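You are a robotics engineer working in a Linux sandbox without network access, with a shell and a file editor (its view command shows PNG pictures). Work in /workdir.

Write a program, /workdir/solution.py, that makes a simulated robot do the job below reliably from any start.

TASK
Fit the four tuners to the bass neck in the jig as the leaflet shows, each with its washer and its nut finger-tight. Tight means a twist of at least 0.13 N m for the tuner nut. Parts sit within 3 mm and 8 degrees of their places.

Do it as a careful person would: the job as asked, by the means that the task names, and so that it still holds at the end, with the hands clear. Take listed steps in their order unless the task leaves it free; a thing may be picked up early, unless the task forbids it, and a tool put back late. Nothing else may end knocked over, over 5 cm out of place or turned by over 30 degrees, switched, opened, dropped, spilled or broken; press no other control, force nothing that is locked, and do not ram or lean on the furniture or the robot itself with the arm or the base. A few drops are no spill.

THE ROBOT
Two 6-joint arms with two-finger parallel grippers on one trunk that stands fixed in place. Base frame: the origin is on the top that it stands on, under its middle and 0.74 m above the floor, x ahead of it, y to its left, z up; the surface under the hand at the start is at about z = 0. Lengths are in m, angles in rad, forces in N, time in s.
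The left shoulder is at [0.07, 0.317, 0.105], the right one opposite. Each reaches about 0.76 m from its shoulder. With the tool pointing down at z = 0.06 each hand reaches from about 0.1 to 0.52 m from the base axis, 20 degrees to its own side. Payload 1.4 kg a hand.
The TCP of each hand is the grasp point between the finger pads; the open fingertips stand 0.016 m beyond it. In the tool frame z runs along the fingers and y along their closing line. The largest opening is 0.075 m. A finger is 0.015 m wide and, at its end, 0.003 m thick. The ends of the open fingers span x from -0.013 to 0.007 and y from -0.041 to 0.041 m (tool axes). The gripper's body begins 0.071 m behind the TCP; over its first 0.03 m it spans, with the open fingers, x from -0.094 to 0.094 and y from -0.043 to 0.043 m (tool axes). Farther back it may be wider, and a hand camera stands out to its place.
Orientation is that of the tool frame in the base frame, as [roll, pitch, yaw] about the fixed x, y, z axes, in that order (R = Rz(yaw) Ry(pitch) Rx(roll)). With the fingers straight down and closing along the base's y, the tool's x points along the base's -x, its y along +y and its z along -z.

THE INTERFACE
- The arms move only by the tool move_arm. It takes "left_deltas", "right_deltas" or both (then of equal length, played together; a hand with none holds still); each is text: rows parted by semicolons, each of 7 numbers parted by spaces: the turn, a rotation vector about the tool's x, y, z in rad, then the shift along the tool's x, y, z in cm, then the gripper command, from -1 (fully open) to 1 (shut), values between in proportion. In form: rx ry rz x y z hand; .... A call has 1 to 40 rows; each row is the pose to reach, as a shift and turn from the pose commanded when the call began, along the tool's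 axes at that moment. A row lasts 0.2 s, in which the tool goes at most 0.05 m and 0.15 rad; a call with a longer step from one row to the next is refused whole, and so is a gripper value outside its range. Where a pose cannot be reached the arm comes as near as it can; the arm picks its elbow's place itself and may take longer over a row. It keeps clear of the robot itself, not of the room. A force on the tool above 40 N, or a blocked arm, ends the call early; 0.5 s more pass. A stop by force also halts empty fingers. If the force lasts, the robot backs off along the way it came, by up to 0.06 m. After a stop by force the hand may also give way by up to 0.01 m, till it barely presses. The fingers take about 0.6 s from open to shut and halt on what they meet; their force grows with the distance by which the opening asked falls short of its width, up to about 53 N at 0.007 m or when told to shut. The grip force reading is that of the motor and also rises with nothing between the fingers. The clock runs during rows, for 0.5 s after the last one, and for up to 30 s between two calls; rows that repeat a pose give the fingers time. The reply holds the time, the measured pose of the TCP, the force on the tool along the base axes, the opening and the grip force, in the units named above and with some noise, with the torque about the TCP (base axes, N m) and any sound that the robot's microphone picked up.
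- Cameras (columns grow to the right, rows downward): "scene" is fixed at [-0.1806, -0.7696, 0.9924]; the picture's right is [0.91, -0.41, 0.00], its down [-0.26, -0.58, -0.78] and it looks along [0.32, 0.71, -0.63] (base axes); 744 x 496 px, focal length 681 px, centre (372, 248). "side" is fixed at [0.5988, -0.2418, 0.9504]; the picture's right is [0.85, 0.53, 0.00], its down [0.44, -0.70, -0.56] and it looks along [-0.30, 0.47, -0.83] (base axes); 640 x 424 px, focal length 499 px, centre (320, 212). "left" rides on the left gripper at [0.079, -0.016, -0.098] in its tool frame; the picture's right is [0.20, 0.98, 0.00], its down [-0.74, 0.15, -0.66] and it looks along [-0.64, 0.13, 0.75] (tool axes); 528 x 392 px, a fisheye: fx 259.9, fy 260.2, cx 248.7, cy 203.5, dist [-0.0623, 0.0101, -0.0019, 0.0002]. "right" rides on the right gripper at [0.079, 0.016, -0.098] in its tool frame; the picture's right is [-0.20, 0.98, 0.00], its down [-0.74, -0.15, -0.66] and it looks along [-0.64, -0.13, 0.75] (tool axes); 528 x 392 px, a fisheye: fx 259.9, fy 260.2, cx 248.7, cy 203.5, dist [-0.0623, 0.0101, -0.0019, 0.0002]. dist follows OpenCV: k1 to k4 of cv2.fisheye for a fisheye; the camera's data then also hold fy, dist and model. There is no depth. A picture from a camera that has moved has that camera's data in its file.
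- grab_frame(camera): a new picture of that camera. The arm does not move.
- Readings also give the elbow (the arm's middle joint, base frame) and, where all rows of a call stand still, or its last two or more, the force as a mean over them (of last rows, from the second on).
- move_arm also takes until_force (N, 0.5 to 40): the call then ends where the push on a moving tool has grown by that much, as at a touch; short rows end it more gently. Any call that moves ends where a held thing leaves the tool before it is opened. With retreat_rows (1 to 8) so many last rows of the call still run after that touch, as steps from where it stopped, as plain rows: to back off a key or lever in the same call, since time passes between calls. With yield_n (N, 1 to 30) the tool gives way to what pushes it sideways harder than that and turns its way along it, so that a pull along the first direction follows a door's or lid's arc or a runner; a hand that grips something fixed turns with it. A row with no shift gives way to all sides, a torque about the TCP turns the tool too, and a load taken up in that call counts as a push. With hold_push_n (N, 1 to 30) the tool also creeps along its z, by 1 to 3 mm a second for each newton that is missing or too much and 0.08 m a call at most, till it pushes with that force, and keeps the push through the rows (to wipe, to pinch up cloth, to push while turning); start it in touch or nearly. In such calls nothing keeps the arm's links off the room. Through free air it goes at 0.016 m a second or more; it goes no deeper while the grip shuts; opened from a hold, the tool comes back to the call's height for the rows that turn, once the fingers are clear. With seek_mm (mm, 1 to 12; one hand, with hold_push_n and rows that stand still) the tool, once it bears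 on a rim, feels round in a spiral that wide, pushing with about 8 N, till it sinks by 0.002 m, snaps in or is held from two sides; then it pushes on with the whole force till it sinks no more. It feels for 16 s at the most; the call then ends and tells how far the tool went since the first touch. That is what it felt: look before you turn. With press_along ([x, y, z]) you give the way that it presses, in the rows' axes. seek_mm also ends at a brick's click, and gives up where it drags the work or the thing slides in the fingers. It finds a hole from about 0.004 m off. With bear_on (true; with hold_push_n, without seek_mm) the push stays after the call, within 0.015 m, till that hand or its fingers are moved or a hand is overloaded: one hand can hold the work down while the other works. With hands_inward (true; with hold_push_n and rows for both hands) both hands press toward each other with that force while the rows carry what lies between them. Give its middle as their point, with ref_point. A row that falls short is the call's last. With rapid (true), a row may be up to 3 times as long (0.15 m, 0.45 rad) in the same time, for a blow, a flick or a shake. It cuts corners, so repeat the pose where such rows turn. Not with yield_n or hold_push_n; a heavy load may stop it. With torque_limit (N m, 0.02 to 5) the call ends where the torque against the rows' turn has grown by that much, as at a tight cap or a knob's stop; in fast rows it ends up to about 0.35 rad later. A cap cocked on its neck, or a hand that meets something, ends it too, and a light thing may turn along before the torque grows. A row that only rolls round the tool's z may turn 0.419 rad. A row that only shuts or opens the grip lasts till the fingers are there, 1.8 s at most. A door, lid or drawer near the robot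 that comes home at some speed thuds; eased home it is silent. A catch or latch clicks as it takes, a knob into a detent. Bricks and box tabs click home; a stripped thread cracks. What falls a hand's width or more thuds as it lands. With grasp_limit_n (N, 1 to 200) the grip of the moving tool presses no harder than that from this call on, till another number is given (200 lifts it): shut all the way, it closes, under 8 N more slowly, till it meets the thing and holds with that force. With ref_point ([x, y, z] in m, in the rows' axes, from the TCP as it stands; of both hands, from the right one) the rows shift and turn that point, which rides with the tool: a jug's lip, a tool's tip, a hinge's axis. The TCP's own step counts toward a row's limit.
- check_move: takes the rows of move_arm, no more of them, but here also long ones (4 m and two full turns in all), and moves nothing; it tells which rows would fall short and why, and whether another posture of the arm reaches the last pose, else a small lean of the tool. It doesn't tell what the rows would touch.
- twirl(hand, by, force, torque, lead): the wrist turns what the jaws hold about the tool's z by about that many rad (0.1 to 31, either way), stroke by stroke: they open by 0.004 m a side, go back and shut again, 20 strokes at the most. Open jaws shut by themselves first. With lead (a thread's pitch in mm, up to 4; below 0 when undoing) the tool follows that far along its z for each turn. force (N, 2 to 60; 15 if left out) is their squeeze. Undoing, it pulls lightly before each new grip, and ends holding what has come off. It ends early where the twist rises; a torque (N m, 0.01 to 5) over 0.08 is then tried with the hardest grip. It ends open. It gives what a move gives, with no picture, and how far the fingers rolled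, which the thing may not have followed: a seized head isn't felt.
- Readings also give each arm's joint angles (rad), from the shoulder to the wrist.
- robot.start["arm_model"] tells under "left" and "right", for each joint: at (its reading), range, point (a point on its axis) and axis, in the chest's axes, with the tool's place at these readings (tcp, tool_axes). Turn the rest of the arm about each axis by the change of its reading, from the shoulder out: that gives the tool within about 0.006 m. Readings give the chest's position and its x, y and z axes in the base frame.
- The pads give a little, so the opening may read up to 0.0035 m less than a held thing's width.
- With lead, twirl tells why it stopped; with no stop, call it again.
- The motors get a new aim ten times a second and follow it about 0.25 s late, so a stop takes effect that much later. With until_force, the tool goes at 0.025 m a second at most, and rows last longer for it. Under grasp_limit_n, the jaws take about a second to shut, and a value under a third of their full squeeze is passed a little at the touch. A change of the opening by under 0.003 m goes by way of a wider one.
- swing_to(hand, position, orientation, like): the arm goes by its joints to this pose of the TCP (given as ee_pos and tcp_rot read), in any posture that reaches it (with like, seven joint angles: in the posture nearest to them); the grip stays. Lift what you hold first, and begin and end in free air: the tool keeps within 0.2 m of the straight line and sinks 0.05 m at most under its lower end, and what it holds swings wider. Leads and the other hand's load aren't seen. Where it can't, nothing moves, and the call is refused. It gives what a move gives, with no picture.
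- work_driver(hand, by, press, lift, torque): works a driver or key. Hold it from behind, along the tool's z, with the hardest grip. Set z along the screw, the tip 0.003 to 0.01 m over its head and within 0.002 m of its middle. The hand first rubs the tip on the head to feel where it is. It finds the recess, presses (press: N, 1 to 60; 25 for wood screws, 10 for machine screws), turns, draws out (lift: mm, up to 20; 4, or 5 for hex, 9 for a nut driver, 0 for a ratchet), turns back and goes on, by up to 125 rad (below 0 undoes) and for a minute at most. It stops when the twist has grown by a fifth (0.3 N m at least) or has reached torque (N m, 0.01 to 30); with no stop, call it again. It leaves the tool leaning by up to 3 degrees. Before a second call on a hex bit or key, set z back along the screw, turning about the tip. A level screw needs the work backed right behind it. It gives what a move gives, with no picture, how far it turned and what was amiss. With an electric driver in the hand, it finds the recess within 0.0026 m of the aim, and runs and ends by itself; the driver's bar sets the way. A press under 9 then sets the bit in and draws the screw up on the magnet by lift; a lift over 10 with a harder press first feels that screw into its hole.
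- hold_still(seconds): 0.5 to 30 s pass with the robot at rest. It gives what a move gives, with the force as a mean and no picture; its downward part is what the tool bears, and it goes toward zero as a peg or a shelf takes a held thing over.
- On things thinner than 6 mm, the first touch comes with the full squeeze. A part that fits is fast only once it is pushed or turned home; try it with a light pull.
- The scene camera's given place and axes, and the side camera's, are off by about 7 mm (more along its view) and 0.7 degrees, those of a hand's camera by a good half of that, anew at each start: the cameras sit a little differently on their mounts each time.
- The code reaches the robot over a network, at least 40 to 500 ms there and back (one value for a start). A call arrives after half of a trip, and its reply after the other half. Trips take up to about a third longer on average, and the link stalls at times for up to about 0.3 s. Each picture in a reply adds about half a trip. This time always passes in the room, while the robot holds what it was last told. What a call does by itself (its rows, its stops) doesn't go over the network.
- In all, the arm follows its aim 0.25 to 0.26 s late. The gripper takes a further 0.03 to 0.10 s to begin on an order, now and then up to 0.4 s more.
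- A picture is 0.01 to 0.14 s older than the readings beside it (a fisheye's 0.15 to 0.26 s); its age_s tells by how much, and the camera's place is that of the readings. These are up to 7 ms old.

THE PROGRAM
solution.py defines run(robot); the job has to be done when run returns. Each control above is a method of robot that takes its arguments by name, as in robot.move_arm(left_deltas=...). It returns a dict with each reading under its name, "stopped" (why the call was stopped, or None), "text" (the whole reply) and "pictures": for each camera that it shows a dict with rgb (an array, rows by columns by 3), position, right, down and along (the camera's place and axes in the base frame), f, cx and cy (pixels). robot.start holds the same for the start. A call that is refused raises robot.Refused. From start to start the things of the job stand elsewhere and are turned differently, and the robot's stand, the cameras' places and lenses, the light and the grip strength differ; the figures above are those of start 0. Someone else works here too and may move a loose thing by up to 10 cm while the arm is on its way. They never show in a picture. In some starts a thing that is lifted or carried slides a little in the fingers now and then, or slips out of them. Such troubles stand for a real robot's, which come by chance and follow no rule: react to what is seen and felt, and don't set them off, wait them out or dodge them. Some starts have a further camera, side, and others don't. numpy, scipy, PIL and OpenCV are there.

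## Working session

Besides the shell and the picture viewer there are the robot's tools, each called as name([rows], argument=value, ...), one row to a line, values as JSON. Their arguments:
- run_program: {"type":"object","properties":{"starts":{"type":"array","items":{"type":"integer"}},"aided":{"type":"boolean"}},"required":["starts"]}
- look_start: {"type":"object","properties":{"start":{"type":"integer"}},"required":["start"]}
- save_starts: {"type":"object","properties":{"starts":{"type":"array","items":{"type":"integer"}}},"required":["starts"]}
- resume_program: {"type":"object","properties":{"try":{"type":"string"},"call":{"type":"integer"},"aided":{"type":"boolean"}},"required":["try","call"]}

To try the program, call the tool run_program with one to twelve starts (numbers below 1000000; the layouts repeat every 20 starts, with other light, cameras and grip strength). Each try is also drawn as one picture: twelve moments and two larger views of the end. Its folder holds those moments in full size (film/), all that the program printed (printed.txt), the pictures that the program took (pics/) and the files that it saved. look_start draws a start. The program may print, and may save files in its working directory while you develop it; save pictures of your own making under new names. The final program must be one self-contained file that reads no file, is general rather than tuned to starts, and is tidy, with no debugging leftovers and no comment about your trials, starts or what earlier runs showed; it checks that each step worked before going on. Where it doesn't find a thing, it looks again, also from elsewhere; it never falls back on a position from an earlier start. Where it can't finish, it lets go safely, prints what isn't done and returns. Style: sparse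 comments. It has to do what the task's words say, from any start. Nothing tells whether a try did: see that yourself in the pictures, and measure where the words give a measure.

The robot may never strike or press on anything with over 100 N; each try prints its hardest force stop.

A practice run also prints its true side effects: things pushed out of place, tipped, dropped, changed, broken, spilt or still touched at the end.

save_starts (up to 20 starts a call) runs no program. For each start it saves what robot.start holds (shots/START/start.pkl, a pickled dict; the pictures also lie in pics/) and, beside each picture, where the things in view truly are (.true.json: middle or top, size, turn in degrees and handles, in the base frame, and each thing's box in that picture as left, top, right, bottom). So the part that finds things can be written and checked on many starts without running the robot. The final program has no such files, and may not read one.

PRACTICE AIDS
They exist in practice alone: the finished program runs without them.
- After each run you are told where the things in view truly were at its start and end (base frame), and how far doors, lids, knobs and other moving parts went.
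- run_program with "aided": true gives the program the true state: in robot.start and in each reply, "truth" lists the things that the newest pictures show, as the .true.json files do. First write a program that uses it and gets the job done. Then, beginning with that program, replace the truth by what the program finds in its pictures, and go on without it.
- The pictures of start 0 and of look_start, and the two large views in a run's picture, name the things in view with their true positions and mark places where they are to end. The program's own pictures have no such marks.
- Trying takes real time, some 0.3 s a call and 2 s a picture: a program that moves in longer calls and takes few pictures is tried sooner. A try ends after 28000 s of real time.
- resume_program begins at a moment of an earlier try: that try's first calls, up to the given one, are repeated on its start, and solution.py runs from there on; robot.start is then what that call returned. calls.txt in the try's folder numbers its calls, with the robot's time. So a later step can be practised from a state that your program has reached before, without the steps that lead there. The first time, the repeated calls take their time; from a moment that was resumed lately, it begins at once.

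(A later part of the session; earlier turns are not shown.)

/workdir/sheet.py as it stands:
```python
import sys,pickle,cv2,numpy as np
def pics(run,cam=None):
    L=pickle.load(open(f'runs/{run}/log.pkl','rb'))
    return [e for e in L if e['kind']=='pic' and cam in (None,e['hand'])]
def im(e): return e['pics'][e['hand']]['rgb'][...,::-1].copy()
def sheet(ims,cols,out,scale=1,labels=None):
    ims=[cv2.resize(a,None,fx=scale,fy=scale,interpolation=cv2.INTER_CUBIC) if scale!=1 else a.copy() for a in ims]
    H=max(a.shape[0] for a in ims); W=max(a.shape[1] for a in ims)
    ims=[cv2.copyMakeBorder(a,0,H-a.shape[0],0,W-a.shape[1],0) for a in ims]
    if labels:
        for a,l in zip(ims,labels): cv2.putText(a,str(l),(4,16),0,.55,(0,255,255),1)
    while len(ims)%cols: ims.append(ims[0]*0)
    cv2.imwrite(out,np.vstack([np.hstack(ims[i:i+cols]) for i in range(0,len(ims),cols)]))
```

```bash
cd /workdir; for s in 20 21 22 23 24 25 26 27; do echo "== $s"; grep -n "fetch tuner\| hold \| home \| tuner [0-3]\|sits oddly" runs/017_start$s/log.txt | awk '/fetch tuner/{t=1} /fetch (nut|washer)/{t=0} {print}' | cut -c1-190 | grep -A2 -B0 "fetch tuner\|home\| tuner " | grep -v "^--" | head -44; done
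```

```text
== 20
69:[85 195] fetch tuner left 0.09 [337.9 360.8  -0. ] 0
71:[87 200]  confirm tuner 0.84 [ 0.5  0.3 -0.  -0.   0.   0.2]
76:[92 216]  grip tuner 12.4 [ 0.2  2.3 -0.8] [-0.8 -0.4  0. ]
78:[94 218]  hold 0.83 [-0.  -0.  -0.2  0.5  0.5  1.8] 12.4
80:[96 222]  hold 0.69 [-0.   0.4 -0.  -0.3  0.9 -1. ] 12.4
84:[103 246]  home 2 [ 3.   0.5  4.  -0.  -0.7  0.1] [ 0.4 -0.4  4.3]
86:[106 251] fetch tuner left 0.17 [311.  434.6  -0. ] 0
88:[108 257]  confirm tuner 0.79 [ 0.9  0.1 -0.   0.   0.  -0.2]
93:[113 273]  grip tuner 12.7 [ 0.3  1.7 -0.8] [-0.6 -0.5 -0.4]
95:[115 275]  hold 0.97 [-0.2  0.3 -0.2 -0.6  0.1 -0.5] 12.7
97:[117 284]  hold 0.83 [ 0.7  0.1 -0.  -0.5 -1.6  0.1] 12.7
101:[124 307]  home 1 [ 0.4  0.1  0.5  0.4 -0.2 -0.3] [-0.9  0.7  0.6]
103:[127 311] fetch tuner left 0.11 [122.6 475.9   0. ] 0
105:[129 321]  confirm tuner 0.92 [ 1.8  0.3  0.  -0.   0.  -0.1]
109:[133 333]  grip tuner 12.7 [ 1.8  1.4 -1.8] [-0.5 -1.1 -0.3]
111:[135 335]  hold 0.96 [-0.2  0.2 -0.  -0.3  0.5  0.3] 12.7
113:[137 345]  hold 0.98 [ 0.4  0.2  0.3 -0.  -2.   0.1] 12.7
117:[144 367]  home 3 [-0.5  0.2 -0.5 -0.  -0.3 -0.1] [ 0.3 -0.5  1.6]
119:[147 372] fetch tuner left 0.76 [394.2 587.2  -0. ] 0
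121:[149 379]  confirm tuner 0.9 [ 0.1  1.9 -0.   0.   0.   0.8]
125:[153 391]  grip tuner 12.9 [-0.2  2.2 -1.8] [-1.9 -1.  -0.5]
127:[155 393]  hold 0.77 [-1.   0.2 -0.1  0.1  0.   1.4] 12.9
129:[157 400]  hold 0.64 [-0.1  0.1 -0.2 -0.9  0.9  0.7] 12.9
133:[164 422]  home 0 [ 4.1  0.1  3.9 -0.2 -1.   0.3] [ 2.3 -2.9  3.7]
137:[172 439]  tuner 3 0.71 [-1.2  0.2 -1.7  0.7  1.4  0.6] 0.71 [-1.2  0.2 -1.7  0.7  1.4  0.6]
138:[172 439]  tuner 2 0.94 [-0.3  0.   0.1 -0.   0.9  1. ] 0.94 [-0.3  0.   0.1 -0.   0.9  1. ]
139:[172 439]  tuner 1 0.54 [-0.8  0.3 -1.   0.3 -0.5 -1.3] 0.81 [-0.5  2.8  0.6  8.   0.8 -3.1]
140:[172 439]  tuner 0 0.52 [ 0.9  0.3  0.3  0.1 -0.8 -1.3] 0.76 [ 1.9  0.6  1.6 -0.2 -8.2 -1.4]
142:[173 442] fetch tuner left 0.43 [282.5  15.5  13.6] 8
148:[181 469]  grip tuner 0.0 [-3.6 -1.9 31.8] [-4.   0.9 17.6]
173:[215 548] fetch tuner left 0.0 [282.2  16.3  16. ] 0
175:[217 552]  confirm tuner 0.65 [-0.8  0.9 -0.  -0.   0.   0.5]
180:[222 569]  grip tuner 13.0 [-1.7  0.8 -8.8] [-0.1 -0.1 -0.2]
182:[224 571]  hold 0.58 [ 0.4  0.2  0.1  0.1 -0.3 -1.3] 13.0
184:[226 574]  hold 0.0 [ 0.   0.1  0.   0.1 -0.1 -0.7] 13.0
185:[226 574] Trouble: a tuner sits oddly in the fingers.
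188:[228 579]  hold 0.53 [-1.   0.8  3.7  0.7  0.5 -0.4] 13.0
191:[233 588] fetch tuner left 0.42 [234.  -11.6  12.6] 8
197:[240 608]  grip tuner 12.7 [-0.5  1.4 -3.5] [ 0.4 -0.5  0.3]
199:[242 610]  hold 0.7 [ 0.5  0.5 -0.1  0.9  0.4 -2.5] 12.7
201:[244 614]  hold 0.83 [ 0.2  0.1 -0.1  0.4  0.3 -1.5] 12.7
205:[251 636]  home 1 [ 0.1  0.9  1.6  0.6  0.  -0. ] [ 0.3 -0.8  2.9]
207:[254 641] fetch tuner left 0.0 [163.6 -59.3   0. ] 0
209:[256 645]  confirm tuner 0.86 [ 1.6  0.8  0.  -0.   0.   0.5]
== 21
62:[88 200]  confirm tuner 0.86 [ 0.5 -0.8 -0.  -0.   0.   0.4]
64:[90 204]  grip tuner 12.4 [ 0.6 -0.4  0.9] [-0.3  0.2  1.9]
66:[92 206]  hold 0.93 [-0.7 -0.1 -0.4  0.9  0.3  0.9] 12.4
69:[94 211]  hold 0.0 [-0.4  0.7  0.2 -0.4  0.5 -0.7] 12.4
72:[98 221] fetch tuner right 0.11 [190.8  10.1   0. ] 0
74:[101 231]  confirm tuner 0.91 [-0.5  0.9 -0.   0.   0.   0.8]
76:[103 235]  grip tuner 12.7 [ 0.7 -1.7 -0.1] [ 0.  -0.5  0.5]
78:[105 237]  hold 0.95 [-0.3 -0.2 -0.1 -0.2  0.2  0.1] 12.7
80:[107 241]  hold 0.84 [-0.2 -0.1  0.  -0.8 -0.3 -0.3] 12.7
82:[112 255]  home 2 [ 1.  -0.1 -0.3 -0.4 -0.3  0. ] [-0.8 -0.3  1.3]
99:[137 306]  confirm tuner 0.77 [ 0.3 -2.  -0.   0.   0.   0.9]
101:[139 310]  grip tuner 12.2 [ 0.7 -0.9  0.3] [ 0.2 -0.1  2.3]
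103:[141 312]  hold 0.92 [-0.9 -0.4 -0.3 -0.3  0.7  0.4] 12.2
106:[143 318]  hold 0.81 [ 1.4  0.2 -0.  -0.1 -0.9 -0.1] 12.2
108:[146 324] fetch tuner right 0.19 [129.   80.3   0. ] 0
110:[149 335]  confirm tuner 0.88 [ 1.7  0.4 -0.  -0.   0.   1.5]
112:[151 340]  grip tuner 12.8 [-0.3 -0.5  1.2] [ 0.2 -0.5  2.1]
114:[153 342]  hold 0.8 [-0.2 -0.7 -0.2 -1.2 -0.2  0.8] 12.8
116:[155 346]  hold 0.68 [-0.9 -0.6  0.1  0.9  0.4 -0.9] 12.8
120:[162 368]  home 3 [-0.2 -1.4 -0.7 -0.2 -0.   0. ] [1.3 0.  0.2]
137:[187 416]  confirm tuner 0.82 [ 0.5 -1.4 -0.  -0.   0.  -0.3]
139:[189 421]  grip tuner 12.5 [-0.5 -0.1 -2.3] [1.4 0.1 1.6]
141:[191 422]  hold 0.78 [-0.8  0.3 -0.4 -0.1  1.7  0.3] 12.5
144:[193 430]  hold 0.76 [ 0.3  0.3  0.2  0.6 -1.7 -0.8] 12.5
146:[196 435] fetch tuner right 0.21 [128.9  78.7   0. ] 0
148:[199 448]  confirm tuner 0.85 [ 1.  -0.4 -0.  -0.   0.   0.2]
150:[201 452]  grip tuner 12.4 [-1.1  0.7  1.7] [-0.3  0.3  2. ]
152:[203 454]  hold 0.69 [-0.2 -0.4  0.  -0.7  0.4 -1.3] 12.4
154:[205 460]  hold 0.8 [-0.9  0.4 -0.1  0.5  0.8  2.5] 12.4
158:[212 482]  home 0 [ 0.4 -0.8  0.3 -0.6 -0.2  0.2] [0.6 0.7 0.5]
175:[237 531]  confirm tuner 0.0 [0. 0. 0. 0. 0. 0.]
197:[268 593]  confirm tuner 0.86 [ 0.5 -0.4 -0.  -0.   0.   0.9]
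199:[270 597]  grip tuner 12.7 [ 0.7 -0.9  0.2] [-0.6 -0.   1.8]
201:[272 599]  hold 0.82 [-0.3 -0.5 -0.1  0.8  0.   0.2] 12.7
204:[274 605]  hold 0.9 [-0.9  0.7 -0.1  1.4  0.1 -0. ] 12.7
207:[278 614] fetch tuner right 1.8 [130.6  79.1   0. ] 0
209:[281 625]  confirm tuner 0.68 [-1.2  1.6 -0.  -0.   0.  -0. ]
211:[283 629]  grip tuner 12.4 [ 1.9 -1.9  0.4] [-0.1 -0.7  1.4]
213:[285 631]  hold 0.83 [-0.4 -0.   0.2  2.3 -0.1  0.9] 12.4
215:[287 638]  hold 0.89 [ 0.5 -0.3 -0.  -0.   0.   0.3] 12.4
217:[292 652]  home 1 [-0.5 -0.3  0.6  0.2  0.1 -0. ] [-0.6  1.2  2.3]
234:[320 705]  tuner 2 0.94 [-0.1  0.3 -0.2  0.   0.3  0.9] 0.94 [-0.1  0.3 -0.2  0.   0.3  0.9]
235:[320 705]  tuner 3 0.81 [-0.5 -0.6 -1.5  1.7  1.3 -0.9] 0.85 [-1.2 -2.   0.8 -4.8  6.6  0.4]
236:[320 705]  tuner 0 0.91 [-0.1  0.4 -0.4  0.2  0.5  0.9] 0.91 [-0.1  0.4 -0.4  0.2  0.5  0.9]
== 22
43:[63 128]  confirm tuner 0.9 [ 0.3  0.6 -0.  -0.  -0.   0.1]
45:[65 132]  grip tuner 12.7 [-0.5 -0.8  1.6] [0.1 0.  1.8]
47:[67 134]  hold 0.82 [-0.   0.5  0.1  1.6 -0.3 -0.6] 12.7
50:[69 137]  hold 0.94 [-0.1 -0.  -0.  -0.1 -0.3  1. ] 12.7
52:[72 143] fetch tuner right 0.4 [190.8 110.3   0. ] 0
54:[75 152]  confirm tuner 0.97 [-1.3 -0.5  0.   0.   0.   1.7]
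56:[77 156]  grip tuner 12.7 [1.3 0.8 1.9] [0.9 1.5 2.2]
58:[79 158]  hold 0.94 [ 0.2 -0.1 -0.1  0.4  0.9  1.2] 12.7
60:[81 162]  hold 0.72 [ 0.3  0.1 -0.1 -0.5  0.6  0. ] 12.7
62:[86 177]  home 1 [-0.2 -0.4 -0.6  0.3  0.   0.2] [ 0.4  0.7 -0.1]
66:[92 191]  confirm tuner 0.69 [ 0.2 -0.3  0.  -0.   0.  -0.9]
72:[97 200]  confirm tuner 0.54 [-0.2 -0.4  0.  -0.  -0.  -0.2]
78:[102 209]  confirm tuner 0.57 [-0.1 -0.5  0.   0.  -0.  -0.2]
84:[107 218]  confirm tuner 0.56 [-0.1 -0.1  0.   0.  -0.  -0.1]
90:[112 227]  confirm tuner 0.6 [ 0.2  0.7  0.   0.  -0.   0.4]
96:[117 236]  confirm tuner 0.69 [ 0.3  0.1  0.  -0.  -0.   0.2]
102:[122 245]  confirm tuner 0.57 [-0.3  0.   0.  -0.  -0.  -0.3]
108:[127 254]  confirm tuner 0.63 [-0.2 -0.3  0.  -0.  -0.  -0. ]
114:[132 263]  confirm tuner 0.61 [ 0.5  0.2  0.  -0.   0.   0.5]
120:[137 272]  confirm tuner 0.6 [-0.4 -0.1  0.  -0.  -0.  -0.4]
126:[142 281]  confirm tuner 0.59 [ 0.1 -0.3  0.   0.  -0.  -0.3]
132:[147 291]  confirm tuner 0.57 [ 0.2  0.4  0.  -0.  -0.   0.4]
== 23
51:[69 146]  confirm tuner 0.84 [ 0.2  0.  -0.   0.   0.   0.1]
53:[71 150]  grip tuner 12.7 [0.2 0.1 1.3] [-0.4  0.8  2.4]
55:[73 151]  hold 0.97 [ 0.8  0.5 20.4  0.1 -1.3 -2.2] 9.6
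58:[75 157]  hold 0.85 [ 0.4  1.1  0.   0.6 -1.2 -0. ] 9.6
60:[78 161] fetch tuner right 0.27 [148.9  67.2   0. ] 0
62:[81 173]  confirm tuner 0.8 [1.4 4.8 0.  0.  0.  3.4]
64:[83 176]  grip tuner 12.6 [ 2.  -0.   0.1] [-0.1 -1.3  1.6]
66:[85 178]  hold 0.93 [-0.1  0.1 -0.3  0.3  1.3  2. ] 12.6
68:[87 183]  hold 0.8 [-0.1  0.2 -0.1 -0.  -1.2  0. ] 12.6
70:[92 196]  home 1 [-0.2 -1.2 -0.9 -0.2 -0.3 -0.1] [ 0.9 -0.4 -0.3]
74:[98 207]  confirm tuner 0.88 [ 0.2  1.  -0.  -0.   0.  -0.8]
76:[100 210]  grip tuner 12.7 [1.  0.9 0.6] [-1.   0.1  1.3]
78:[102 212]  hold 0.77 [-0.9  0.4 -0.1  0.1  0.2 -0.1] 12.7
81:[104 217]  hold 0.84 [-0.2  1.4 -0.1 -0.3  1.3 -0.2] 12.7
84:[108 226] fetch tuner right 0.14 [150.5  70.5   0. ] 0
86:[111 237]  confirm tuner 0.72 [-1.7  1.9  0.  -0.   0.   0.5]
88:[113 240]  grip tuner 12.7 [0.1 0.4 0.9] [0.4 1.  1.9]
90:[115 242]  hold 0.86 [-1.9  0.2 -0.1 -0.6  0.   0.1] 12.7
92:[117 247]  hold 0.74 [ 0.3 -0.  -0.1 -0.   1.1  0.2] 12.7
96:[124 267]  home 3 [ 0.5 -1.5 -0.7 -0.3 -0.5 -0.1] [ 0.4 -0.8 -1.5]
100:[130 279]  confirm tuner 0.88 [ 0.2  0.3 -0.  -0.  -0.   0.6]
106:[135 287]  confirm tuner 0.88 [-0.4 -0.1 -0.  -0.  -0.  -0.7]
112:[140 296]  confirm tuner 0.86 [ 0.9 -0.6 -0.  -0.  -0.   0. ]
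118:[145 304]  confirm tuner 0.81 [-0.1  0.3 -0.  -0.  -0.   0.4]
124:[150 313]  confirm tuner 0.89 [ 0.5 -0.3  0.  -0.  -0.  -0.2]
130:[155 321]  confirm tuner 0.88 [-0.8  0.9 -0.  -0.  -0.   0.5]
136:[160 329]  confirm tuner 0.86 [ 0.1 -0.1 -0.  -0.  -0.   0.2]
142:[165 337]  confirm tuner 0.84 [ 0.  -0.5 -0.  -0.  -0.  -0.3]
148:[170 346]  confirm tuner 0.86 [-0.3  0.8 -0.  -0.  -0.   0.1]
154:[175 354]  confirm tuner 0.83 [-0.5 -0.4 -0.  -0.  -0.  -0.4]
160:[180 362]  confirm tuner 0.89 [ 0.6 -0.2 -0.  -0.  -0.  -0. ]
166:[185 371]  confirm tuner 0.8 [-0.2  0.1 -0.  -0.  -0.  -0.2]
== 24
58:[72 154]  confirm tuner 0.94 [ 0.2 -0.5 -0.   0.  -0.   0.5]
61:[75 162]  grip tuner 12.6 [-1.   1.6  2.3] [0.1 0.6 0.6]
63:[77 164]  hold 0.97 [-0.4  0.2  0.   0.5 -1.2 -0.6] 12.6
66:[79 170]  hold 0.99 [-0.3  0.2 -0.1 -0.   1.1  0.5] 12.6
68:[82 175] fetch tuner right 0.13 [ 278.4 -258.4    0. ] 0
70:[84 179]  confirm tuner 0.7 [-0.4  0.3 -0.   0.   0.   0.8]
72:[86 183]  grip tuner 12.5 [-1.  -0.  -0.9] [-0.  -0.4  2.1]
74:[88 185]  hold 0.93 [-0.7  0.7  0.1  0.2  1.6  0.3] 12.5
76:[90 191]  hold 0.91 [ 0.1 -0.8 -0.1 -0.4  0.5 -0.4] 12.5
78:[95 205]  home 2 [ 1.4 -0.2  0.2 -0.5 -0.4 -0.4] [0.  0.5 1.4]
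82:[100 216]  confirm tuner 0.98 [ 0.6  0.4 -0.   0.   0.   0.1]
85:[103 224]  grip tuner 12.8 [0.7 0.5 0.2] [-0.2 -0.8 -0.3]
87:[105 226]  hold 0.95 [-0.2 -0.2 -0.1 -0.8 -1.9 -0.6] 12.8
90:[107 232]  hold 0.86 [-0.2  0.  -0.1 -0.4  0.1 -0.1] 12.8
92:[110 238] fetch tuner right 0.12 [ 278.6 -257.7    0. ] 0
94:[112 241]  confirm tuner 0.62 [-0.8  0.1 -0.   0.  -0.  -0.8]
96:[114 246]  grip tuner 12.7 [-0.9  0.5 -0.5] [-0.2 -0.1  1.5]
98:[116 248]  hold 0.86 [-0.6  0.8  0.   0.6  1.5  1. ] 12.7
100:[118 254]  hold 0.72 [ 0.2 -0.3 -0.   0.5 -0.4  0.1] 12.7
103:[124 272]  home 0 [ 0.2 -0.  -0.3 -0.3 -0.2 -0.3] [-0.8  0.3  0.8]
== 25
42:[55 114]  confirm tuner 0.9 [ 0.4 -0.6 -0.   0.   0.   1.2]
44:[57 118]  grip tuner 12.7 [ 0.3 -0.7  0.8] [ 0.7 -0.9  2.5]
46:[59 120]  hold 0.78 [-0.5  0.6 -0.1  0.4 -0.6 -0.3] 12.7
49:[61 124]  hold 0.0 [-0.5  1.  -0.1  0.5 -0.3 -0.2] 12.7
51:[64 130] fetch tuner right 0.12 [169.6 -11.3   0. ] 0
53:[67 140]  confirm tuner 0.9 [ 1.1 -1.8 -0.   0.   0.   0.2]
55:[69 144]  grip tuner 13.1 [-0.7  0.5  1.2] [-0.8 -0.2  1.6]
57:[71 145]  hold 0.93 [-0.5 -0.2 -0.1 -0.1 -0.4  0. ] 13.1
59:[73 149]  hold 0.89 [ 0.   0.  -0.1 -0.6  0.1 -0.2] 13.1
63:[80 170]  home 2 [ 0.4  1.1 -0.2 -0.2 -0.3  0.1] [0.9 1.7 1.1]
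67:[86 184]  confirm tuner 0.67 [ 0.5  0.8 -0.   0.  -0.   0.5]
69:[88 188]  grip tuner 12.8 [0.8 0.4 1.3] [ 0.4 -0.2  1.1]
71:[90 190]  hold 0.93 [-0.4  0.2 -0.8 -0.3  2.   0.2] 12.8
74:[92 196]  hold 0.7 [ 1.1 -0.2 -0.1 -0.  -1.1  0. ] 12.8
77:[96 206] fetch tuner right 0.01 [171.3 -11.8   0. ] 0
79:[99 217]  confirm tuner 0.93 [-2.9 -2.9  0.  -0.   0.  -0.5]
81:[101 221]  grip tuner 12.9 [1.3 0.5 1.1] [ 0.5 -0.1  1.7]
83:[103 223]  hold 0.92 [-0.3 -0.4 -0.3 -0.3  0.3 -0.4] 12.9
85:[105 228]  hold 0.0 [-0.3 -0.1 -0.3 -0.3  0.3 -0.8] 12.9
86:[105 228] Trouble: a tuner sits oddly in the fingers.
89:[107 231]  hold 0.91 [-0.1 -0.  -0.3  0.1  0.  -0.4] 12.9
92:[112 240] fetch tuner right 0.01 [ 360.7 -240.     0. ] 0
94:[114 242]  confirm tuner 0.81 [ 0.2  1.2 -0.   0.   0.   0.5]
96:[116 246]  grip tuner 12.8 [0.  0.2 1. ] [ 0.9 -0.2  1.9]
98:[118 248]  hold 0.93 [ 0.1 -0.4 -0.3 -0.2  0.  -0.5] 12.8
100:[120 251]  hold 0.0 [ 0.2  0.  -0.3 -0.5  0.5 -0.3] 12.8
103:[126 269]  home 0 [ 0.6  0.2 -0.   0.2 -0.1 -0. ] [0.  0.5 1.8]
107:[132 281]  confirm tuner 0.89 [-0.6  1.6 -0.   0.   0.   0.5]
109:[134 285]  grip tuner 12.8 [ 0.2 -0.2  0.5] [0.9 0.  2.2]
111:[136 287]  hold 0.87 [-1.2  0.2  0.  -0.6  0.6 -0.4] 12.8
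114:[138 292]  hold 0.9 [-0.2  1.1  0.   1.1  1.5  0.9] 12.8
116:[141 298] fetch tuner right 0.0 [169.8 -11.2   0. ] 0
118:[144 307]  confirm tuner 0.85 [ 0.3 -0.6  0.   0.   0.   2.8]
120:[146 311]  grip tuner 12.7 [ 1.  -0.7  1.5] [0.2 1.  2.3]
122:[148 313]  hold 0.7 [-0.1 -0.3 -0.2  0.5 -1.   1.3] 12.7
124:[150 317]  hold 0.28 [-0.   2.1  0.1  1.3 -0.5  0.2] 9.5
125:[150 317] Trouble: a tuner sits oddly in the fingers.
128:[152 321]  hold 0.56 [-0.3  2.   4.4  1.  -0.4 -2.2] 9.6
134:[157 332] fetch tuner right 0.25 [157.4 -73.5  23.7] 5
136:[159 335]  confirm tuner 0.0 [-1.  -2.1 -0.   0.  -0.   2.7]
145:[168 353] fetch tuner right 0.0 [160.1 -73.2  -0. ] 0
147:[170 357]  confirm tuner 0.6 [ 0.1 -0.4 -0.   0.   0.   0.5]
152:[175 373]  grip tuner 12.4 [ -7.6 -12.5 -12.3] [-0.4 -0.1  8.9]
154:[177 374]  hold 0.0 [-0.  -0.3  0.   0.  -0.1 -0.7] 12.4
== 26
47:[61 114]  confirm tuner 0.83 [-0.1 -1.3  0.   0.   0.   1.6]
49:[63 118]  grip tuner 12.6 [-1.4 -0.3  1.2] [0.  0.1 0.9]
51:[65 119]  hold 0.95 [-0.7  0.6 -0.1 -0.5  0.4 -1.5] 12.6
54:[67 122]  hold 0.44 [-0.5  0.2  0.1 -0.4  0.3  0.2] 12.6
57:[71 131] fetch tuner right 0.14 [169.6  29.5   0. ] 0
59:[74 140]  confirm tuner 0.89 [-0.4  0.5 -0.   0.   0.  -0.6]
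62:[77 147]  grip tuner 12.6 [-2.1 -0.2 -1. ] [-0.1 -0.1 -0.1]
64:[79 148]  hold 0.94 [-0.1 -0.1 -0.1 -0.2 -0.  -0. ] 12.6
66:[81 152]  hold 0.83 [-0.   0.  -0.1 -0.6 -0.1 -0.2] 12.6
70:[88 172]  home 2 [ 1.1 -0.3 -0.2 -0.1 -0.4  0.1] [-0.5 -0.1  1.5]
74:[94 187]  confirm tuner 0.79 [-0.2 -1.5 -0.   0.   0.   1.6]
76:[96 190]  grip tuner 12.5 [-0.3  0.5  0.6] [-0.4  0.6  1.7]
78:[98 192]  hold 0.78 [-0.2 -0.1 -0.1  0.3 -0.9  0.5] 12.5
81:[100 196]  hold 0.89 [ 0.   0.3  0.  -0.1 -0.2 -0.4] 12.5
83:[103 200] fetch tuner right 0.07 [170.5  30.4   0. ] 0
85:[106 210]  confirm tuner 0.88 [-1.4 -0.4  0.   0.  -0.   0.5]
88:[109 217]  grip tuner 12.3 [-0.9 -0.1  0.5] [-0.4 -0.9 -0. ]
90:[111 219]  hold 0.84 [-0.1  0.3 -0.5 -0.3  0.8 -0.1] 12.3
92:[113 225]  hold 0.92 [-0.1 -0.1 -0.1  0.8 -0.3 -0.1] 12.3
94:[118 237]  home 1 [ 0.8 -0.9  0.3 -0.4 -0.1  0.2] [-0.7 -0.6 -1. ]
98:[124 251]  confirm tuner 0.89 [ 0.4 -0.3 -0.   0.  -0.  -0.4]
100:[126 254]  grip tuner 12.5 [-0.9 -0.   0.9] [-0.4 -0.   1.1]
102:[128 256]  hold 0.92 [-0.5 -0.1 -0.1 -0.   1.5 -0.7] 12.5
105:[130 262]  hold 0.79 [ 0.9  0.3 -0.1 -1.3  0.3 -0.8] 12.5
107:[133 267] fetch tuner right 0.0 [169.8  29.4   0. ] 0
109:[136 278]  confirm tuner 0.86 [-1.8 -1.4  0.  -0.   0.  -1.6]
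111:[138 281]  grip tuner 12.8 [-1.6  1.6  1.7] [-0.   0.3  1.1]
113:[140 283]  hold 0.91 [-0.1 -0.3 -0.2 -0.6  0.5  1.3] 12.8
115:[142 287]  hold 0.83 [-0.5 -0.1 -0.3 -0.2  0.1 -0.3] 12.8
118:[148 304]  home 0 [ 0.7  0.4 -0.1  0.3 -0.3  0.1] [-0.5 -1.  -0.4]
122:[154 318]  confirm tuner 0.85 [-0.   0.3 -0.  -0.  -0.  -0.1]
125:[157 325]  grip tuner 12.8 [-0.1 -0.7  0.1] [-1.5 -0.4 -0. ]
127:[159 326]  hold 0.9 [ 0.1 -0.1 -0.1  0.1  0.9 -0. ] 12.8
130:[161 332]  hold 0.82 [ 0.9  0.2 -0.1 -1.7  1.  -0.8] 12.8
133:[165 340] fetch tuner right 0.77 [169.8  29.4   0. ] 0
135:[168 351]  confirm tuner 0.84 [-0.9 -1.  -0.  -0.   0.  -1.4]
137:[170 355]  grip tuner 12.6 [-0.3  0.6  0.2] [-0.3 -1.5  1.2]
139:[172 356]  hold 0.84 [-0.   0.4  0.1 -0.1 -0.3  1.1] 12.6
141:[174 362]  hold 0.87 [-0.1 -0.9  0.   0.3  1.3 -0.6] 12.6
143:[179 374]  home 3 [ 0.3 -1.4 -1.  -0.4 -0.1  0.4] [ 0.3 -0.6 -0.6]
147:[186 387]  tuner 0 0.92 [-0.4 -0.4 -0.3  0.2  0.7 -0.1] 0.92 [-0.4 -0.4 -0.3  0.2  0.7 -0.1]
148:[186 387]  tuner 2 0.91 [-0.2  0.2 -0.3  0.3  0.6  1. ] 0.91 [-0.2  0.2 -0.3  0.3  0.6  1. ]
149:[186 387]  tuner 1 0.59 [-0.   0.3 -0.8 -0.8 -0.6 -1.2] 0.68 [-0.2  2.1  1.3  7.6  1.1 -1.8]
150:[186 387]  tuner 3 0.88 [-0.5  0.1 -1.9  1.   1.4  0.2] 0.88 [-0.5  0.1 -1.9  1.   1.4  0.2]
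== 27
40:[51 94]  confirm tuner 0.9 [ 0.4 -0.8 -0.   0.   0.   0.8]
42:[53 98]  grip tuner 12.5 [ 0.2 -0.5  1.9] [-0.  -0.1  1.6]
44:[55 100]  hold 0.69 [-0.1  0.9  0.   0.6  0.3 -0.5] 12.5
47:[57 104]  hold 0.85 [0.1 0.6 0.1 0.9 0.7 1.2] 12.5
50:[61 113] fetch tuner right 0.07 [171.5  -1.9   0. ] 0
52:[64 123]  confirm tuner 0.94 [-0.  -1.2 -0.   0.   0.   0. ]
54:[66 127]  grip tuner 12.8 [-0.9  0.6  0.4] [-0.3 -1.3  1.8]
56:[68 129]  hold 0.95 [-0.8 -0.3 -0.2  0.7  0.4 -0.4] 12.8
58:[70 132]  hold 0.84 [ 0.2  0.2 -0.   0.7  0.5  0.8] 12.8
61:[76 149]  home 2 [ 0.9 -0.3 -1.5 -0.3 -0.1 -0.3] [-0.4  0.9 -0.5]
65:[82 163]  confirm tuner 0.76 [ 0.3 -1.  -0.   0.   0.   1.3]
67:[84 167]  grip tuner 12.8 [-0.6  1.4  1.1] [-0.7  0.2  1.7]
69:[86 168]  hold 0.8 [ 0.2 -0.1 -0.3 -0.3 -0.6  0.7] 12.8
82:[99 194]  confirm tuner 0.76 [-0.2 -0.2 -0.   0.   0.  -0.6]
84:[101 198]  grip tuner 12.7 [ 2.  -0.5  0.7] [-0.9  0.2  1.3]
86:[103 200]  hold 0.62 [-1.2  0.5 -0.  -0.1  0.5 -0.3] 12.7
89:[105 205]  hold 0.0 [-0.1  0.1 -0.   0.   0.1  0.5] 12.7
91:[108 210] fetch tuner right 0.19 [132.8 137.7   0. ] 0
93:[111 222]  confirm tuner 0.8 [-2.2  1.6  0.  -0.   0.   1.9]
98:[116 237]  grip tuner 12.7 [-4.2 -0.9  0.9] [ 0.1 -0.7  0.7]
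100:[118 239]  hold 0.8 [ 0.1  0.1 -0.1  0.   0.2 -1.4] 12.7
102:[120 245]  hold 0.59 [-0.3 -0.1 -0.2 -0.3  1.1  0.3] 12.7
105:[126 262]  home 1 [-0.6 -0.1 -0.9 -0.   0.3  0.5] [-1.1  0.3 -0.6]
109:[132 274]  confirm tuner 0.91 [ 0.2  0.4 -0.  -0.  -0.  -1. ]
111:[134 278]  grip tuner 12.7 [-0.5 -0.2  0.9] [-0.6 -0.1  0.9]
113:[136 280]  hold 0.86 [-0.3  0.7  0.5  1.4  0.6 -1.5] 12.7
116:[138 286]  hold 0.62 [ 0.1  0.  -0.2 -0.4 -0.4  0.3] 12.7
118:[141 291] fetch tuner right 0.25 [132.4 136.5   0. ] 0
120:[144 301]  confirm tuner 0.93 [-2.2 -0.2 -0.  -0.  -0.   2.5]
125:[149 316]  grip tuner 12.9 [-4.3 -1.5  0.2] [0.2 0.3 0.1]
127:[151 318]  hold 0.79 [-0.8 -0.1  0.1  1.5  0.   2. ] 12.9
129:[153 322]  hold 0.65 [ 0.4 -0.2 -0.   0.  -0.8  0.9] 12.9
132:[159 339]  home 3 [ 0.2 -1.3 -0.6 -0.3  0.3  0.4] [ 0.9  0.2 -0.6]
136:[165 353]  confirm tuner 0.78 [ 0.6  0.  -0.  -0.   0.   0.3]
139:[168 360]  grip tuner 12.5 [1.1 2.  2.2] [0.6 0.3 0.6]
141:[170 362]  hold 0.83 [-0.6  0.4 -0.1  1.6 -0.8  0.7] 12.5
144:[172 367]  hold 0.86 [ 0.8  0.1  0.2  0.  -0.7  1.5] 12.5
146:[175 372] fetch tuner right 0.28 [132.5 137.4   0. ] 0
148:[178 383]  confirm tuner 0.93 [-1.9 -0.   0.  -0.   0.   1. ]
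153:[183 398]  grip tuner 13.1 [-4.  -2.2 -0.1] [-0.2 -1.2 -0. ]
155:[185 399]  hold 0.85 [-1.  -0.3 -0.5  0.1  0.7  0.1] 13.1
157:[187 405]  hold 0.0 [-0.1 -0.2 -0.3  0.1 -0.3  0.6] 13.1
158:[187 405] Trouble: a tuner sits oddly in the fingers.
161:[189 408]  hold 0.75 [ 0.  -0.3 -0.3  0.1  0.2  1.1] 13.1
```

```bash
cd /workdir; sed -n '198,312p' runs/017_start25/log.txt | cut -c1-170; ls runs/017_start25 | head -30
```

```text
[224 482] Trouble: a tuner is no longer where it was.
[226 486] MARK recover
[226 486] seek [169.4 -10.3  27. ]
[228 490] look right {'jig', 'board'}  [-0.4  0.3 -0.1  0.   0.   0.1]
[230 493] look right {'jig', 'neck', 'board'}  [ 0.6 -0.2  0.3  0.  -0.  -0.1]
[232 497] look right {'jig', 'neck', 'board'}  [ 0.3 -0.1  0.   0.   0.  -0.1]
[233 500] MARK seek
[233 500] parts w[337 -30  16] w[333  10  16] w[328  50  16] w[324  90  16] n[382  60  12] n[ 363 -101    3] n[170 100   4] n[170  50   4] t[113   5  27]
[233 500] fetch tuner right 0.02 [113.    5.3  -0. ] 0
[235 504] look right {'jig', 'board'}  [-0.1  0.  -0.1 -0.   0.   0. ]
[235 504]  confirm tuner 0.81 [ 0.3 -0.5 -0.  -0.   0.  -0.9]
[236 506]  down [-1.2 -5.8 -8.3] [0.1 2.1 5.9]
[237 510]  settle [-0.4 -6.3 -8.5] [ 2.5  2.7  5.5 -4.   4.  -2.4]
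[238 514]  settle [-0.4 -6.4 -8.5] [ 3.7  3.7  9.5 -8.   6.7 -4.1]
[239 518]  settle [-0.4 -6.2 -8.4] [  4.5   5.2  13.5 -12.    8.7  -5.4]
[240 519]  grip tuner 12.8 [-0.3 -6.1 -8.2] [-0.   0.6  3. ]
[242 521] look right {'jig', 'board'}  [-0.2 -0.1 -0.3 -0.   0.   0. ]
[242 521]  hold 0.9 [-0.6 -0.4  0.1 -0.  -0.4  0.4] 12.8
[244 525] look right {'jig', 'neck', 'board'}  [-0.1  0.   0.  -0.   0.   0. ]
[244 525]  hold 0.77 [ 0.4  0.3 -0.  -0.4  1.7 -0.2] 12.8
[245 529]  settle [ 3.8 -5.1 -4.1] [-0.   2.1  5.5 -4.   4.  -2.8]
[246 533]  settle [ 4.1 -5.6 -3.9] [-1.3  3.6  8.8 -8.   8.  -5.2]
[247 537]  settle [ 3.6 -5.2 -4. ] [ -1.8   5.6  11.7 -12.   12.   -6.7]
[251 546]  home 3 [-0.6  2.5  4.1  0.5  0.6  0.4] [-0.5 -0.9  8.5]
[254 551] MARK seat_tuner
[256 554] look right {'jig', 'neck', 'board'}  [-0.1  0.2 -0.1  0.   0.   0. ]
[258 557] look right {'jig', 'neck', 'board'}  [ 0.8 -0.5  0.2  0.  -0.1 -0.2]
[258 557]  tuner 0 0.9 [-0.  -0.4 -0.4  0.   0.4  0.4] 0.9 [-1.1 -0.2  1.5 -1.1  2.3  0.4]
[258 557]  tuner 2 0.9 [-0.  -0.1 -0.2  0.4  0.5  0.7] 0.9 [-0.  -0.1 -0.2  0.4  0.5  0.7]
[258 557]  tuner 1 0.39 [-0.9  1.   0.6 -0.6 -0.9  3.3] 0.52 [-2.3  3.3  1.6  6.3  4.8  3.5]
[258 557]  tuner 3 0.52 [-1.6  1.4 -0.3  1.   0.7  3. ] 0.71 [-2.1  3.1  1.2  4.7  4.3  0.7]
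[259 559] MARK check_tuners
[259 559] fetch tuner right 0.34 [ 233.6 -149.9   13.2] 6
[261 563] look right {'jig', 'neck', 'board'}  [ 0.1  0.   0.   0.1  0.  -0.1]
[262 566]  down [ 1.9 -5.2 -5.8] [0.5 2.1 5.9]
[263 570]  settle [ 1.8 -5.3 -5.7] [ 0.8  2.7  5.5 -4.   4.  -4. ]
[264 574]  settle [ 1.8 -5.3 -5.7] [ 0.2  5.4  9.5 -8.   8.  -7.5]
[265 578]  settle [ 1.1 -4.7 -5.7] [  0.6   7.5  13.5 -12.   12.   -8.4]
[266 579]  grip tuner 12.7 [ 0.1 -4.6 -5.6] [-0.4 -0.   2.4]
[268 580] look right {'jig', 'neck', 'board'}  [ 0.1  0.4 -0.   0.1  0.  -0. ]
[268 580]  hold 0.76 [ 0.3  0.3  0.1  0.1 -0.7  0.8] 12.7
[270 584] look right {'jig', 'neck', 'board'}  [-0.4 -0.3 -0.2 -0.1  0.1  0.1]
[270 584]  hold 0.78 [-0.1 -0.1 -0.2 -0.4  0.6 -0.6] 12.7
[271 588]  settle [ 4.9 -5.4 -5. ] [-1.   2.9  5.5 -4.   4.  -3.8]
[272 592]  settle [ 4.5 -5.1 -4.9] [-1.4  4.4  9.5 -8.   8.  -6.6]
[273 596]  settle [ 4.1 -4.9 -4.9] [ -1.3   6.3  13.5 -12.   12.   -8.1]
[277 605]  home 3 [-2.   3.1  2.3  0.8  0.8  0.3] [-1.3  0.2  7.7]
[280 609] MARK seat_tuner
[280 609] fetch tuner right 0.41 [ 235.8 -208.1   13.6] 8
[282 612] look right {'jig', 'board'}  [-0.1  0.6  0.   0.1 -0.   0.1]
[283 615]  down [ 1.3 -6.5 -5.6] [-0.6 -1.   3.7]
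[284 619]  settle [ 1.6 -6.8 -5.6] [-0.6  4.8  5.5 -4.   4.  -4. ]
[285 622]  settle [ 1.5 -6.7 -5.4] [-1.2  6.5  9.5 -8.   8.  -8. ]
[286 626]  settle [ 1.2 -4.9 -5.7] [ -0.7   8.   13.5 -12.   12.   -9.4]
[287 627]  grip tuner 13.0 [-0.6 -4.1 -5.5] [-0.1  0.2  0.9]
[289 629] look right {'jig', 'board'}  [ 0.3 -0.   0.2  0.1 -0.1 -0.1]
[289 629]  hold 0.77 [-0.1 -0.1 -0.2 -1.   1.7 -0.8] 13.0
[291 632] look right {'jig', 'board'}  [ 0.4  0.5  0.2  0.1 -0.1  0. ]
[291 632]  hold 0.85 [ 0.4  0.1 -0.2 -0.   0.9 -0.3] 13.0
[292 636]  settle [ 3.7 -6.2 -6.5] [-0.6  3.7  5.5 -4.   4.  -4. ]
[293 640]  settle [ 3.3 -4.9 -6.7] [-0.2  7.2  9.5 -8.   8.  -4.9]
[294 644]  settle [ 2.5 -4.6 -6. ] [ -0.2   9.1  13.5 -12.   12.   -6.1]
[298 653]  home 1 [-1.3  4.3  3.3  1.   0.5  0.6] [0.2 1.6 8.4]
[301 658] MARK seat_tuner
[303 661] look right {'jig', 'neck', 'board'}  [ 0.2  0.2  0.1  0.  -0.1  0. ]
[305 664] look right {'jig', 'neck', 'board'}  [ 0.6 -0.7  0.1 -0.  -0.  -0.2]
[305 664]  tuner 0 0.91 [ 0.2 -0.3 -0.9  0.1  0.3  0.2] 0.91 [ 0.2 -0.3 -0.9  0.1  0.3  0.2]
[305 664]  tuner 2 0.94 [ 0.1 -0.  -0.5  0.1  0.5  0.6] 0.94 [ 0.1 -0.  -0.5  0.1  0.5  0.6]
[305 664]  tuner 1 0.36 [-1.2  0.8 -0.1  0.7 -0.8  4.1] 0.73 [-2.2  4.1  1.7  5.4  4.9  2.2]
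[305 664]  tuner 3 0.18 [-1.1  0.4  0.1 -0.8  0.   0.1] 0.32 [-1.2  4.4  2.4  7.1 -0.4  1. ]
[306 666] MARK check_tuners
[306 666] fetch tuner right 0.37 [ 232.7 -151.2   14.4] 7
[308 670] look right {'jig', 'neck', 'board'}  [ 0.2  0.2  0.   0.1  0.  -0.1]
[309 674]  down [ 0.6 -4.6 -6.9] [0.  0.  2.6]
[310 677]  settle [ 0.1 -4.5 -6.8] [ 1.7  4.2  5.5 -4.   4.  -1.5]
[311 681]  settle [ 0.9 -5.2 -6.6] [ 1.6  7.3  9.5 -8.   8.  -2.8]
[312 685]  settle [ 0.6 -5.  -6.3] [  1.5   9.3  13.5 -12.   12.   -4.6]
[313 686]  grip tuner 12.9 [-0.4 -5.6 -6.4] [-0.8 -0.9  0.1]
[315 688] look right {'jig', 'neck', 'board'}  [-0.1  0.2 -0.1  0.   0.   0.1]
[315 688]  hold 0.72 [ 0.4  1.2 -0.2 -1.5 -0.3  3.4] 12.9
[317 691] look right {'jig', 'neck'}  [ 0.2  0.1  0.1  0.  -0.1  0.1]
[317 691]  hold 0.68 [ 0.1  0.2  0.  -0.1 -0.1  0.1] 12.9
[318 695]  settle [ 5.1 -5.3 -4.2] [ 0.3  0.3  5.5 -4.   4.  -1.8]
[319 699]  settle [ 4.7 -5.4 -4.2] [-0.5  0.7  9.5 -8.   8.  -3.9]
[320 703]  settle [ 4.2 -4.8 -3.6] [ -1.5   2.6  11.7 -12.   12.   -5.1]
[324 712]  home 3 [-1.6  2.5  3.1  0.6  0.8  0.3] [-0.9  0.   8. ]
[327 717] MARK seat_tuner
[327 717] fetch tuner right 0.38 [ 235.7 -208.8   13.7] 7
[329 720] look right {'jig', 'board'}  [-0.2  0.5 -0.   0.1  0.   0.1]
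[330 723]  down [ 2.5 -5.9 -6.1] [0.2 0.8 3.1]
[331 726]  settle [ 2.5 -5.9 -6. ] [-0.9  4.7  5.5 -4.   4.  -4. ]
[332 730]  settle [ 2.3 -5.9 -5.9] [-1.4  7.3  9.5 -8.   8.  -8. ]
[333 734]  settle [ 2.8 -2.6 -5.4] [ -0.4   9.8  13.5 -12.   12.   -9.4]
[334 735]  grip tuner 12.8 [ 2.1 -2.5 -5.3] [0.4 0.3 0.5]
[336 737] look right {'jig', 'board'}  [ 0.1 -0.1  0.1  0.  -0.  -0.1]
[336 737]  hold 0.64 [-0.5  0.2 -0.3 -1.4  1.5 -1.2] 12.8
[338 740] look right {'jig', 'board'}  [ 0.2  0.4  0.1  0.1 -0.1  0. ]
[338 740]  hold 0.83 [ 0.3  0.1 -0.2 -0.8  1.2 -0.6] 12.8
[339 744]  settle [ 3.8 -5.3 -7.1] [-0.6  6.   5.5 -4.   4.  -4. ]
[340 748]  settle [ 4.3 -3.9 -6.6] [-0.4  9.1  9.5 -8.   8.  -5.9]
[341 752]  settle [ 2.4 -3.  -5.5] [  1.1  10.9  13.5 -12.   12.   -5.6]
[345 761]  home 1 [-1.9  2.8  2.1  0.8  0.7  0.6] [-0.9  0.   6.9]
[348 766] MARK seat_tuner
[350 768] look right {'jig', 'neck', 'board'}  [ 0.1  0.   0.1  0.  -0.   0. ]
[352 772] look right {'jig', 'neck', 'board'}  [ 0.6 -0.6  0.2 -0.  -0.  -0.2]
[352 772]  tuner 0 0.87 [-0.1 -0.2 -0.4  0.1  0.4  0.3] 0.88 [-1.2 -0.   1.4 -0.8  2.6  0.3]
[352 772]  tuner 2 0.92 [-0.1 -0.1 -0.2  0.2  0.7  1. ] 0.92 [-0.1 -0.1 -0.2  0.2  0.7  1. ]
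[352 772]  tuner 1 0.48 [-0.9  2.2  0.4 -1.1 -1.1  1.4] 0.68 [-2.2  3.8  1.6  5.7  4.5  2.3]
[352 772]  tuner 3 0.49 [-1.7  1.2 -0.5  0.6  0.7  3.8] 0.63 [-2.1  3.7  1.6  5.5  4.7  1. ]
[353 774] MARK check_tuners
[355 776] look right {'jig', 'neck', 'board'}  [-0.3  0.1 -0.1 -0.   0.   0.1]
[355 776] neck grasp -0.6981317007977318 [ -0.  203.5  21.1] 19.999999999999993
[357 782] look left set() {'jig', 'neck', 'board'} [0. 0. 0. 0. 0. 0.]
[359 786] look left {'jig'} {'board', 'neck'} [ 0.1  0.  -0.1 -0.  -0.  -0. ]
[359 786] Trouble: the neck is no longer where it was.
calls.txt
ck_1007.0.pkl
ck_1025.9.pkl
ck_108.4.pkl
ck_174.8.pkl
ck_239.8.pkl
ck_273.3.pkl
ck_332.2.pkl
ck_338.4.pkl
ck_352.6.pkl
ck_396.4.pkl
ck_446.4.pkl
ck_485.5.pkl
ck_499.9.pkl
ck_51.9.pkl
ck_550.9.pkl
ck_559.2.pkl
ck_609.3.pkl
ck_657.9.pkl
ck_666.3.pkl
ck_716.8.pkl
ck_765.6.pkl
ck_773.9.pkl
ck_789.8.pkl
ck_82.8.pkl
ck_829.7.pkl
ck_849.3.pkl
ck_889.9.pkl
ck_908.6.pkl
ck_948.5.pkl
```

```bash
cd /workdir; cat viz.py tmp/v1.py tmp/pp.py; ls tmp; cat runs/017_start25/printed.txt | cut -c1-600 | head -20
```

```text
from core import *
from sheet import sheet
def draw(v,items,scale=2,rgb=None):
    rgb=v.layers[0][...,:3] if rgb is None else rgb
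    a=cv2.resize(np.clip(rgb,0,255).astype('uint8')[...,::-1],None,fx=scale,fy=scale,interpolation=cv2.INTER_CUBIC)
    m=cv2.resize(v.clear,None,fx=scale,fy=scale,interpolation=cv2.INTER_NEAREST); a[cv2.morphologyEx(m,cv2.MORPH_GRADIENT,np.ones((2,2)))>0]=(255,80,0)
    for sh,T in items:
        X,n,hit,w=v.edges(sh,T,2.5); u=v.project(X)
        for p,h,ww in zip(u,hit,w): cv2.circle(a,tuple(np.round(scale*(p+.5)-.5).astype(int)),1 if scale<4 else 2,(0,255,255) if np.linalg.norm(p-h)<.9 else (0,0,255),-1)
    return a
def crop(a,v,p,scale,r):
    u=(scale*v.project(np.array(p,float))).astype(int); R=r*scale; b=cv2.copyMakeBorder(a,R,R,R,R,0); u=np.clip(u,0,np.array(a.shape[1::-1])-1); return b[u[1]:u[1]+2*R,u[0]:u[0]+2*R]
import pickle,json,glob
def views(st):
    L,P=pickle.load(open('/workdir/views.pkl','rb'))[st]; V=[]
    for d in L:
        v=View(d['pic']); v.T=d['T']; v.tool=d['tool']; v.hand=d['hand']; v.rgb=d['pic']['rgb']
        for s in hand_solids(d['w']): v.hide(at(v.tool,s))
        V.append(v)
    return V,P
def truth(st,name):
    T={}
    for f in glob.glob(f'/workdir/shots/{st%20}/pics/*.true.json'):
        for t in json.load(open(f))['things']:
            if t['name']==name: T[tuple(t['centre'])]=t
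    return list(T.values())
def top(v,T,z,x0,x1,y0,y1,res=.125,grid=5):
    x,y=np.meshgrid(np.arange(x0,x1,res),np.arange(y1,y0,-res)); uv=v.project(at(T,np.dstack([x,y,x*0+z])*MM)).astype('f4')
    a=cv2.remap(v.rgb,uv[...,0],uv[...,1],cv2.INTER_CUBIC)[...,::-1].copy()
    if grid:
        for gx in range(-500,500,grid):
            for gy in range(-500,500,grid):
                if x0<=gx<x1 and y0<gy<=y1: cv2.circle(a,(int((gx-x0)/res),int((y1-gy)/res)),2 if gx==0 or gy==0 else 1,(0,255,255) if gx%10==0 and gy%10==0 else (255,0,0),-1)
    return a
def toworld(st,P):
    nk=truth(st,'bass neck')[0]
    return P['neck']@inv(flat(*nk['centre'][:2],0,(nk['yaw']+90)*DEG)@flat(0,-.194))
import sys; sys.path.insert(0,'/workdir')
from rp import *
ims=[]
for run,a,n in (('017_start21',316,320),('017_start25',254,258)):
    b=upto(run,a,n)
    for v in b.looks[-2:]:
        ims.append(crop(draw(v,[(Tuner.shape,b.pocket(k)) for k in range(4)],3),v,b.jig[:3,3]+[0,0,.02],3,125))
sheet(ims,2,'v/a.png'); ims=[]
for run,a,n in (('017_start21',512,517),('017_start25',354,359)):
    b=upto(run,a,n)
    for v in b.looks[-2:]: ims.append(draw(v,v.items,2)[:,100:950])
sheet(ims,2,'v/b.png')
"""pp.py run n n n ... : sheet of the pictures taken at/after these calls"""
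import sys; sys.path.insert(0,'/workdir')
import tap,cv2
from sheet import sheet
run=sys.argv[1]; ns=[int(a) for a in sys.argv[2:]]; ims=[]
for i,(n,kw,r) in enumerate(tap.load(run)):
    if i in ns and not isinstance(r,str):
        for k,p in r.get('pictures',{}).items():
            a=p['rgb'][...,::-1].copy(); cv2.putText(a,f'{i} {k}',(4,16),0,.6,(0,255,255),2); ims.append(cv2.resize(a,(528,392))); 
            if i==0: print(k,p['position'])
    if i>max(ns): break
sheet(ims,3,'v/a.png')
a.py
ck.py
cr.py
det.py
dry.py
e1.py
e2.py
e3.py
ed.py
hd.py
ih.py
lg.sh
ln.py
log.pkl
mk.py
ml.py
nk.py
nk2.py
nk3.py
nu.py
oor.py
pk.py
pp.py
sm.py
st.py
sv_008_start0.pkl
sv_008_start1.pkl
sv_008_start10.pkl
sv_008_start14.pkl
sv_008_start19.pkl
sv_008_start2.pkl
sv_008_start3.pkl
sv_008_start4.pkl
sv_008_start5.pkl
sv_008_start6.pkl
sv_008_start8.pkl
sv_008_start9.pkl
tf.py
tn.py
tn2.py
tn3.py
tq.py
tu.py
v1.py
```

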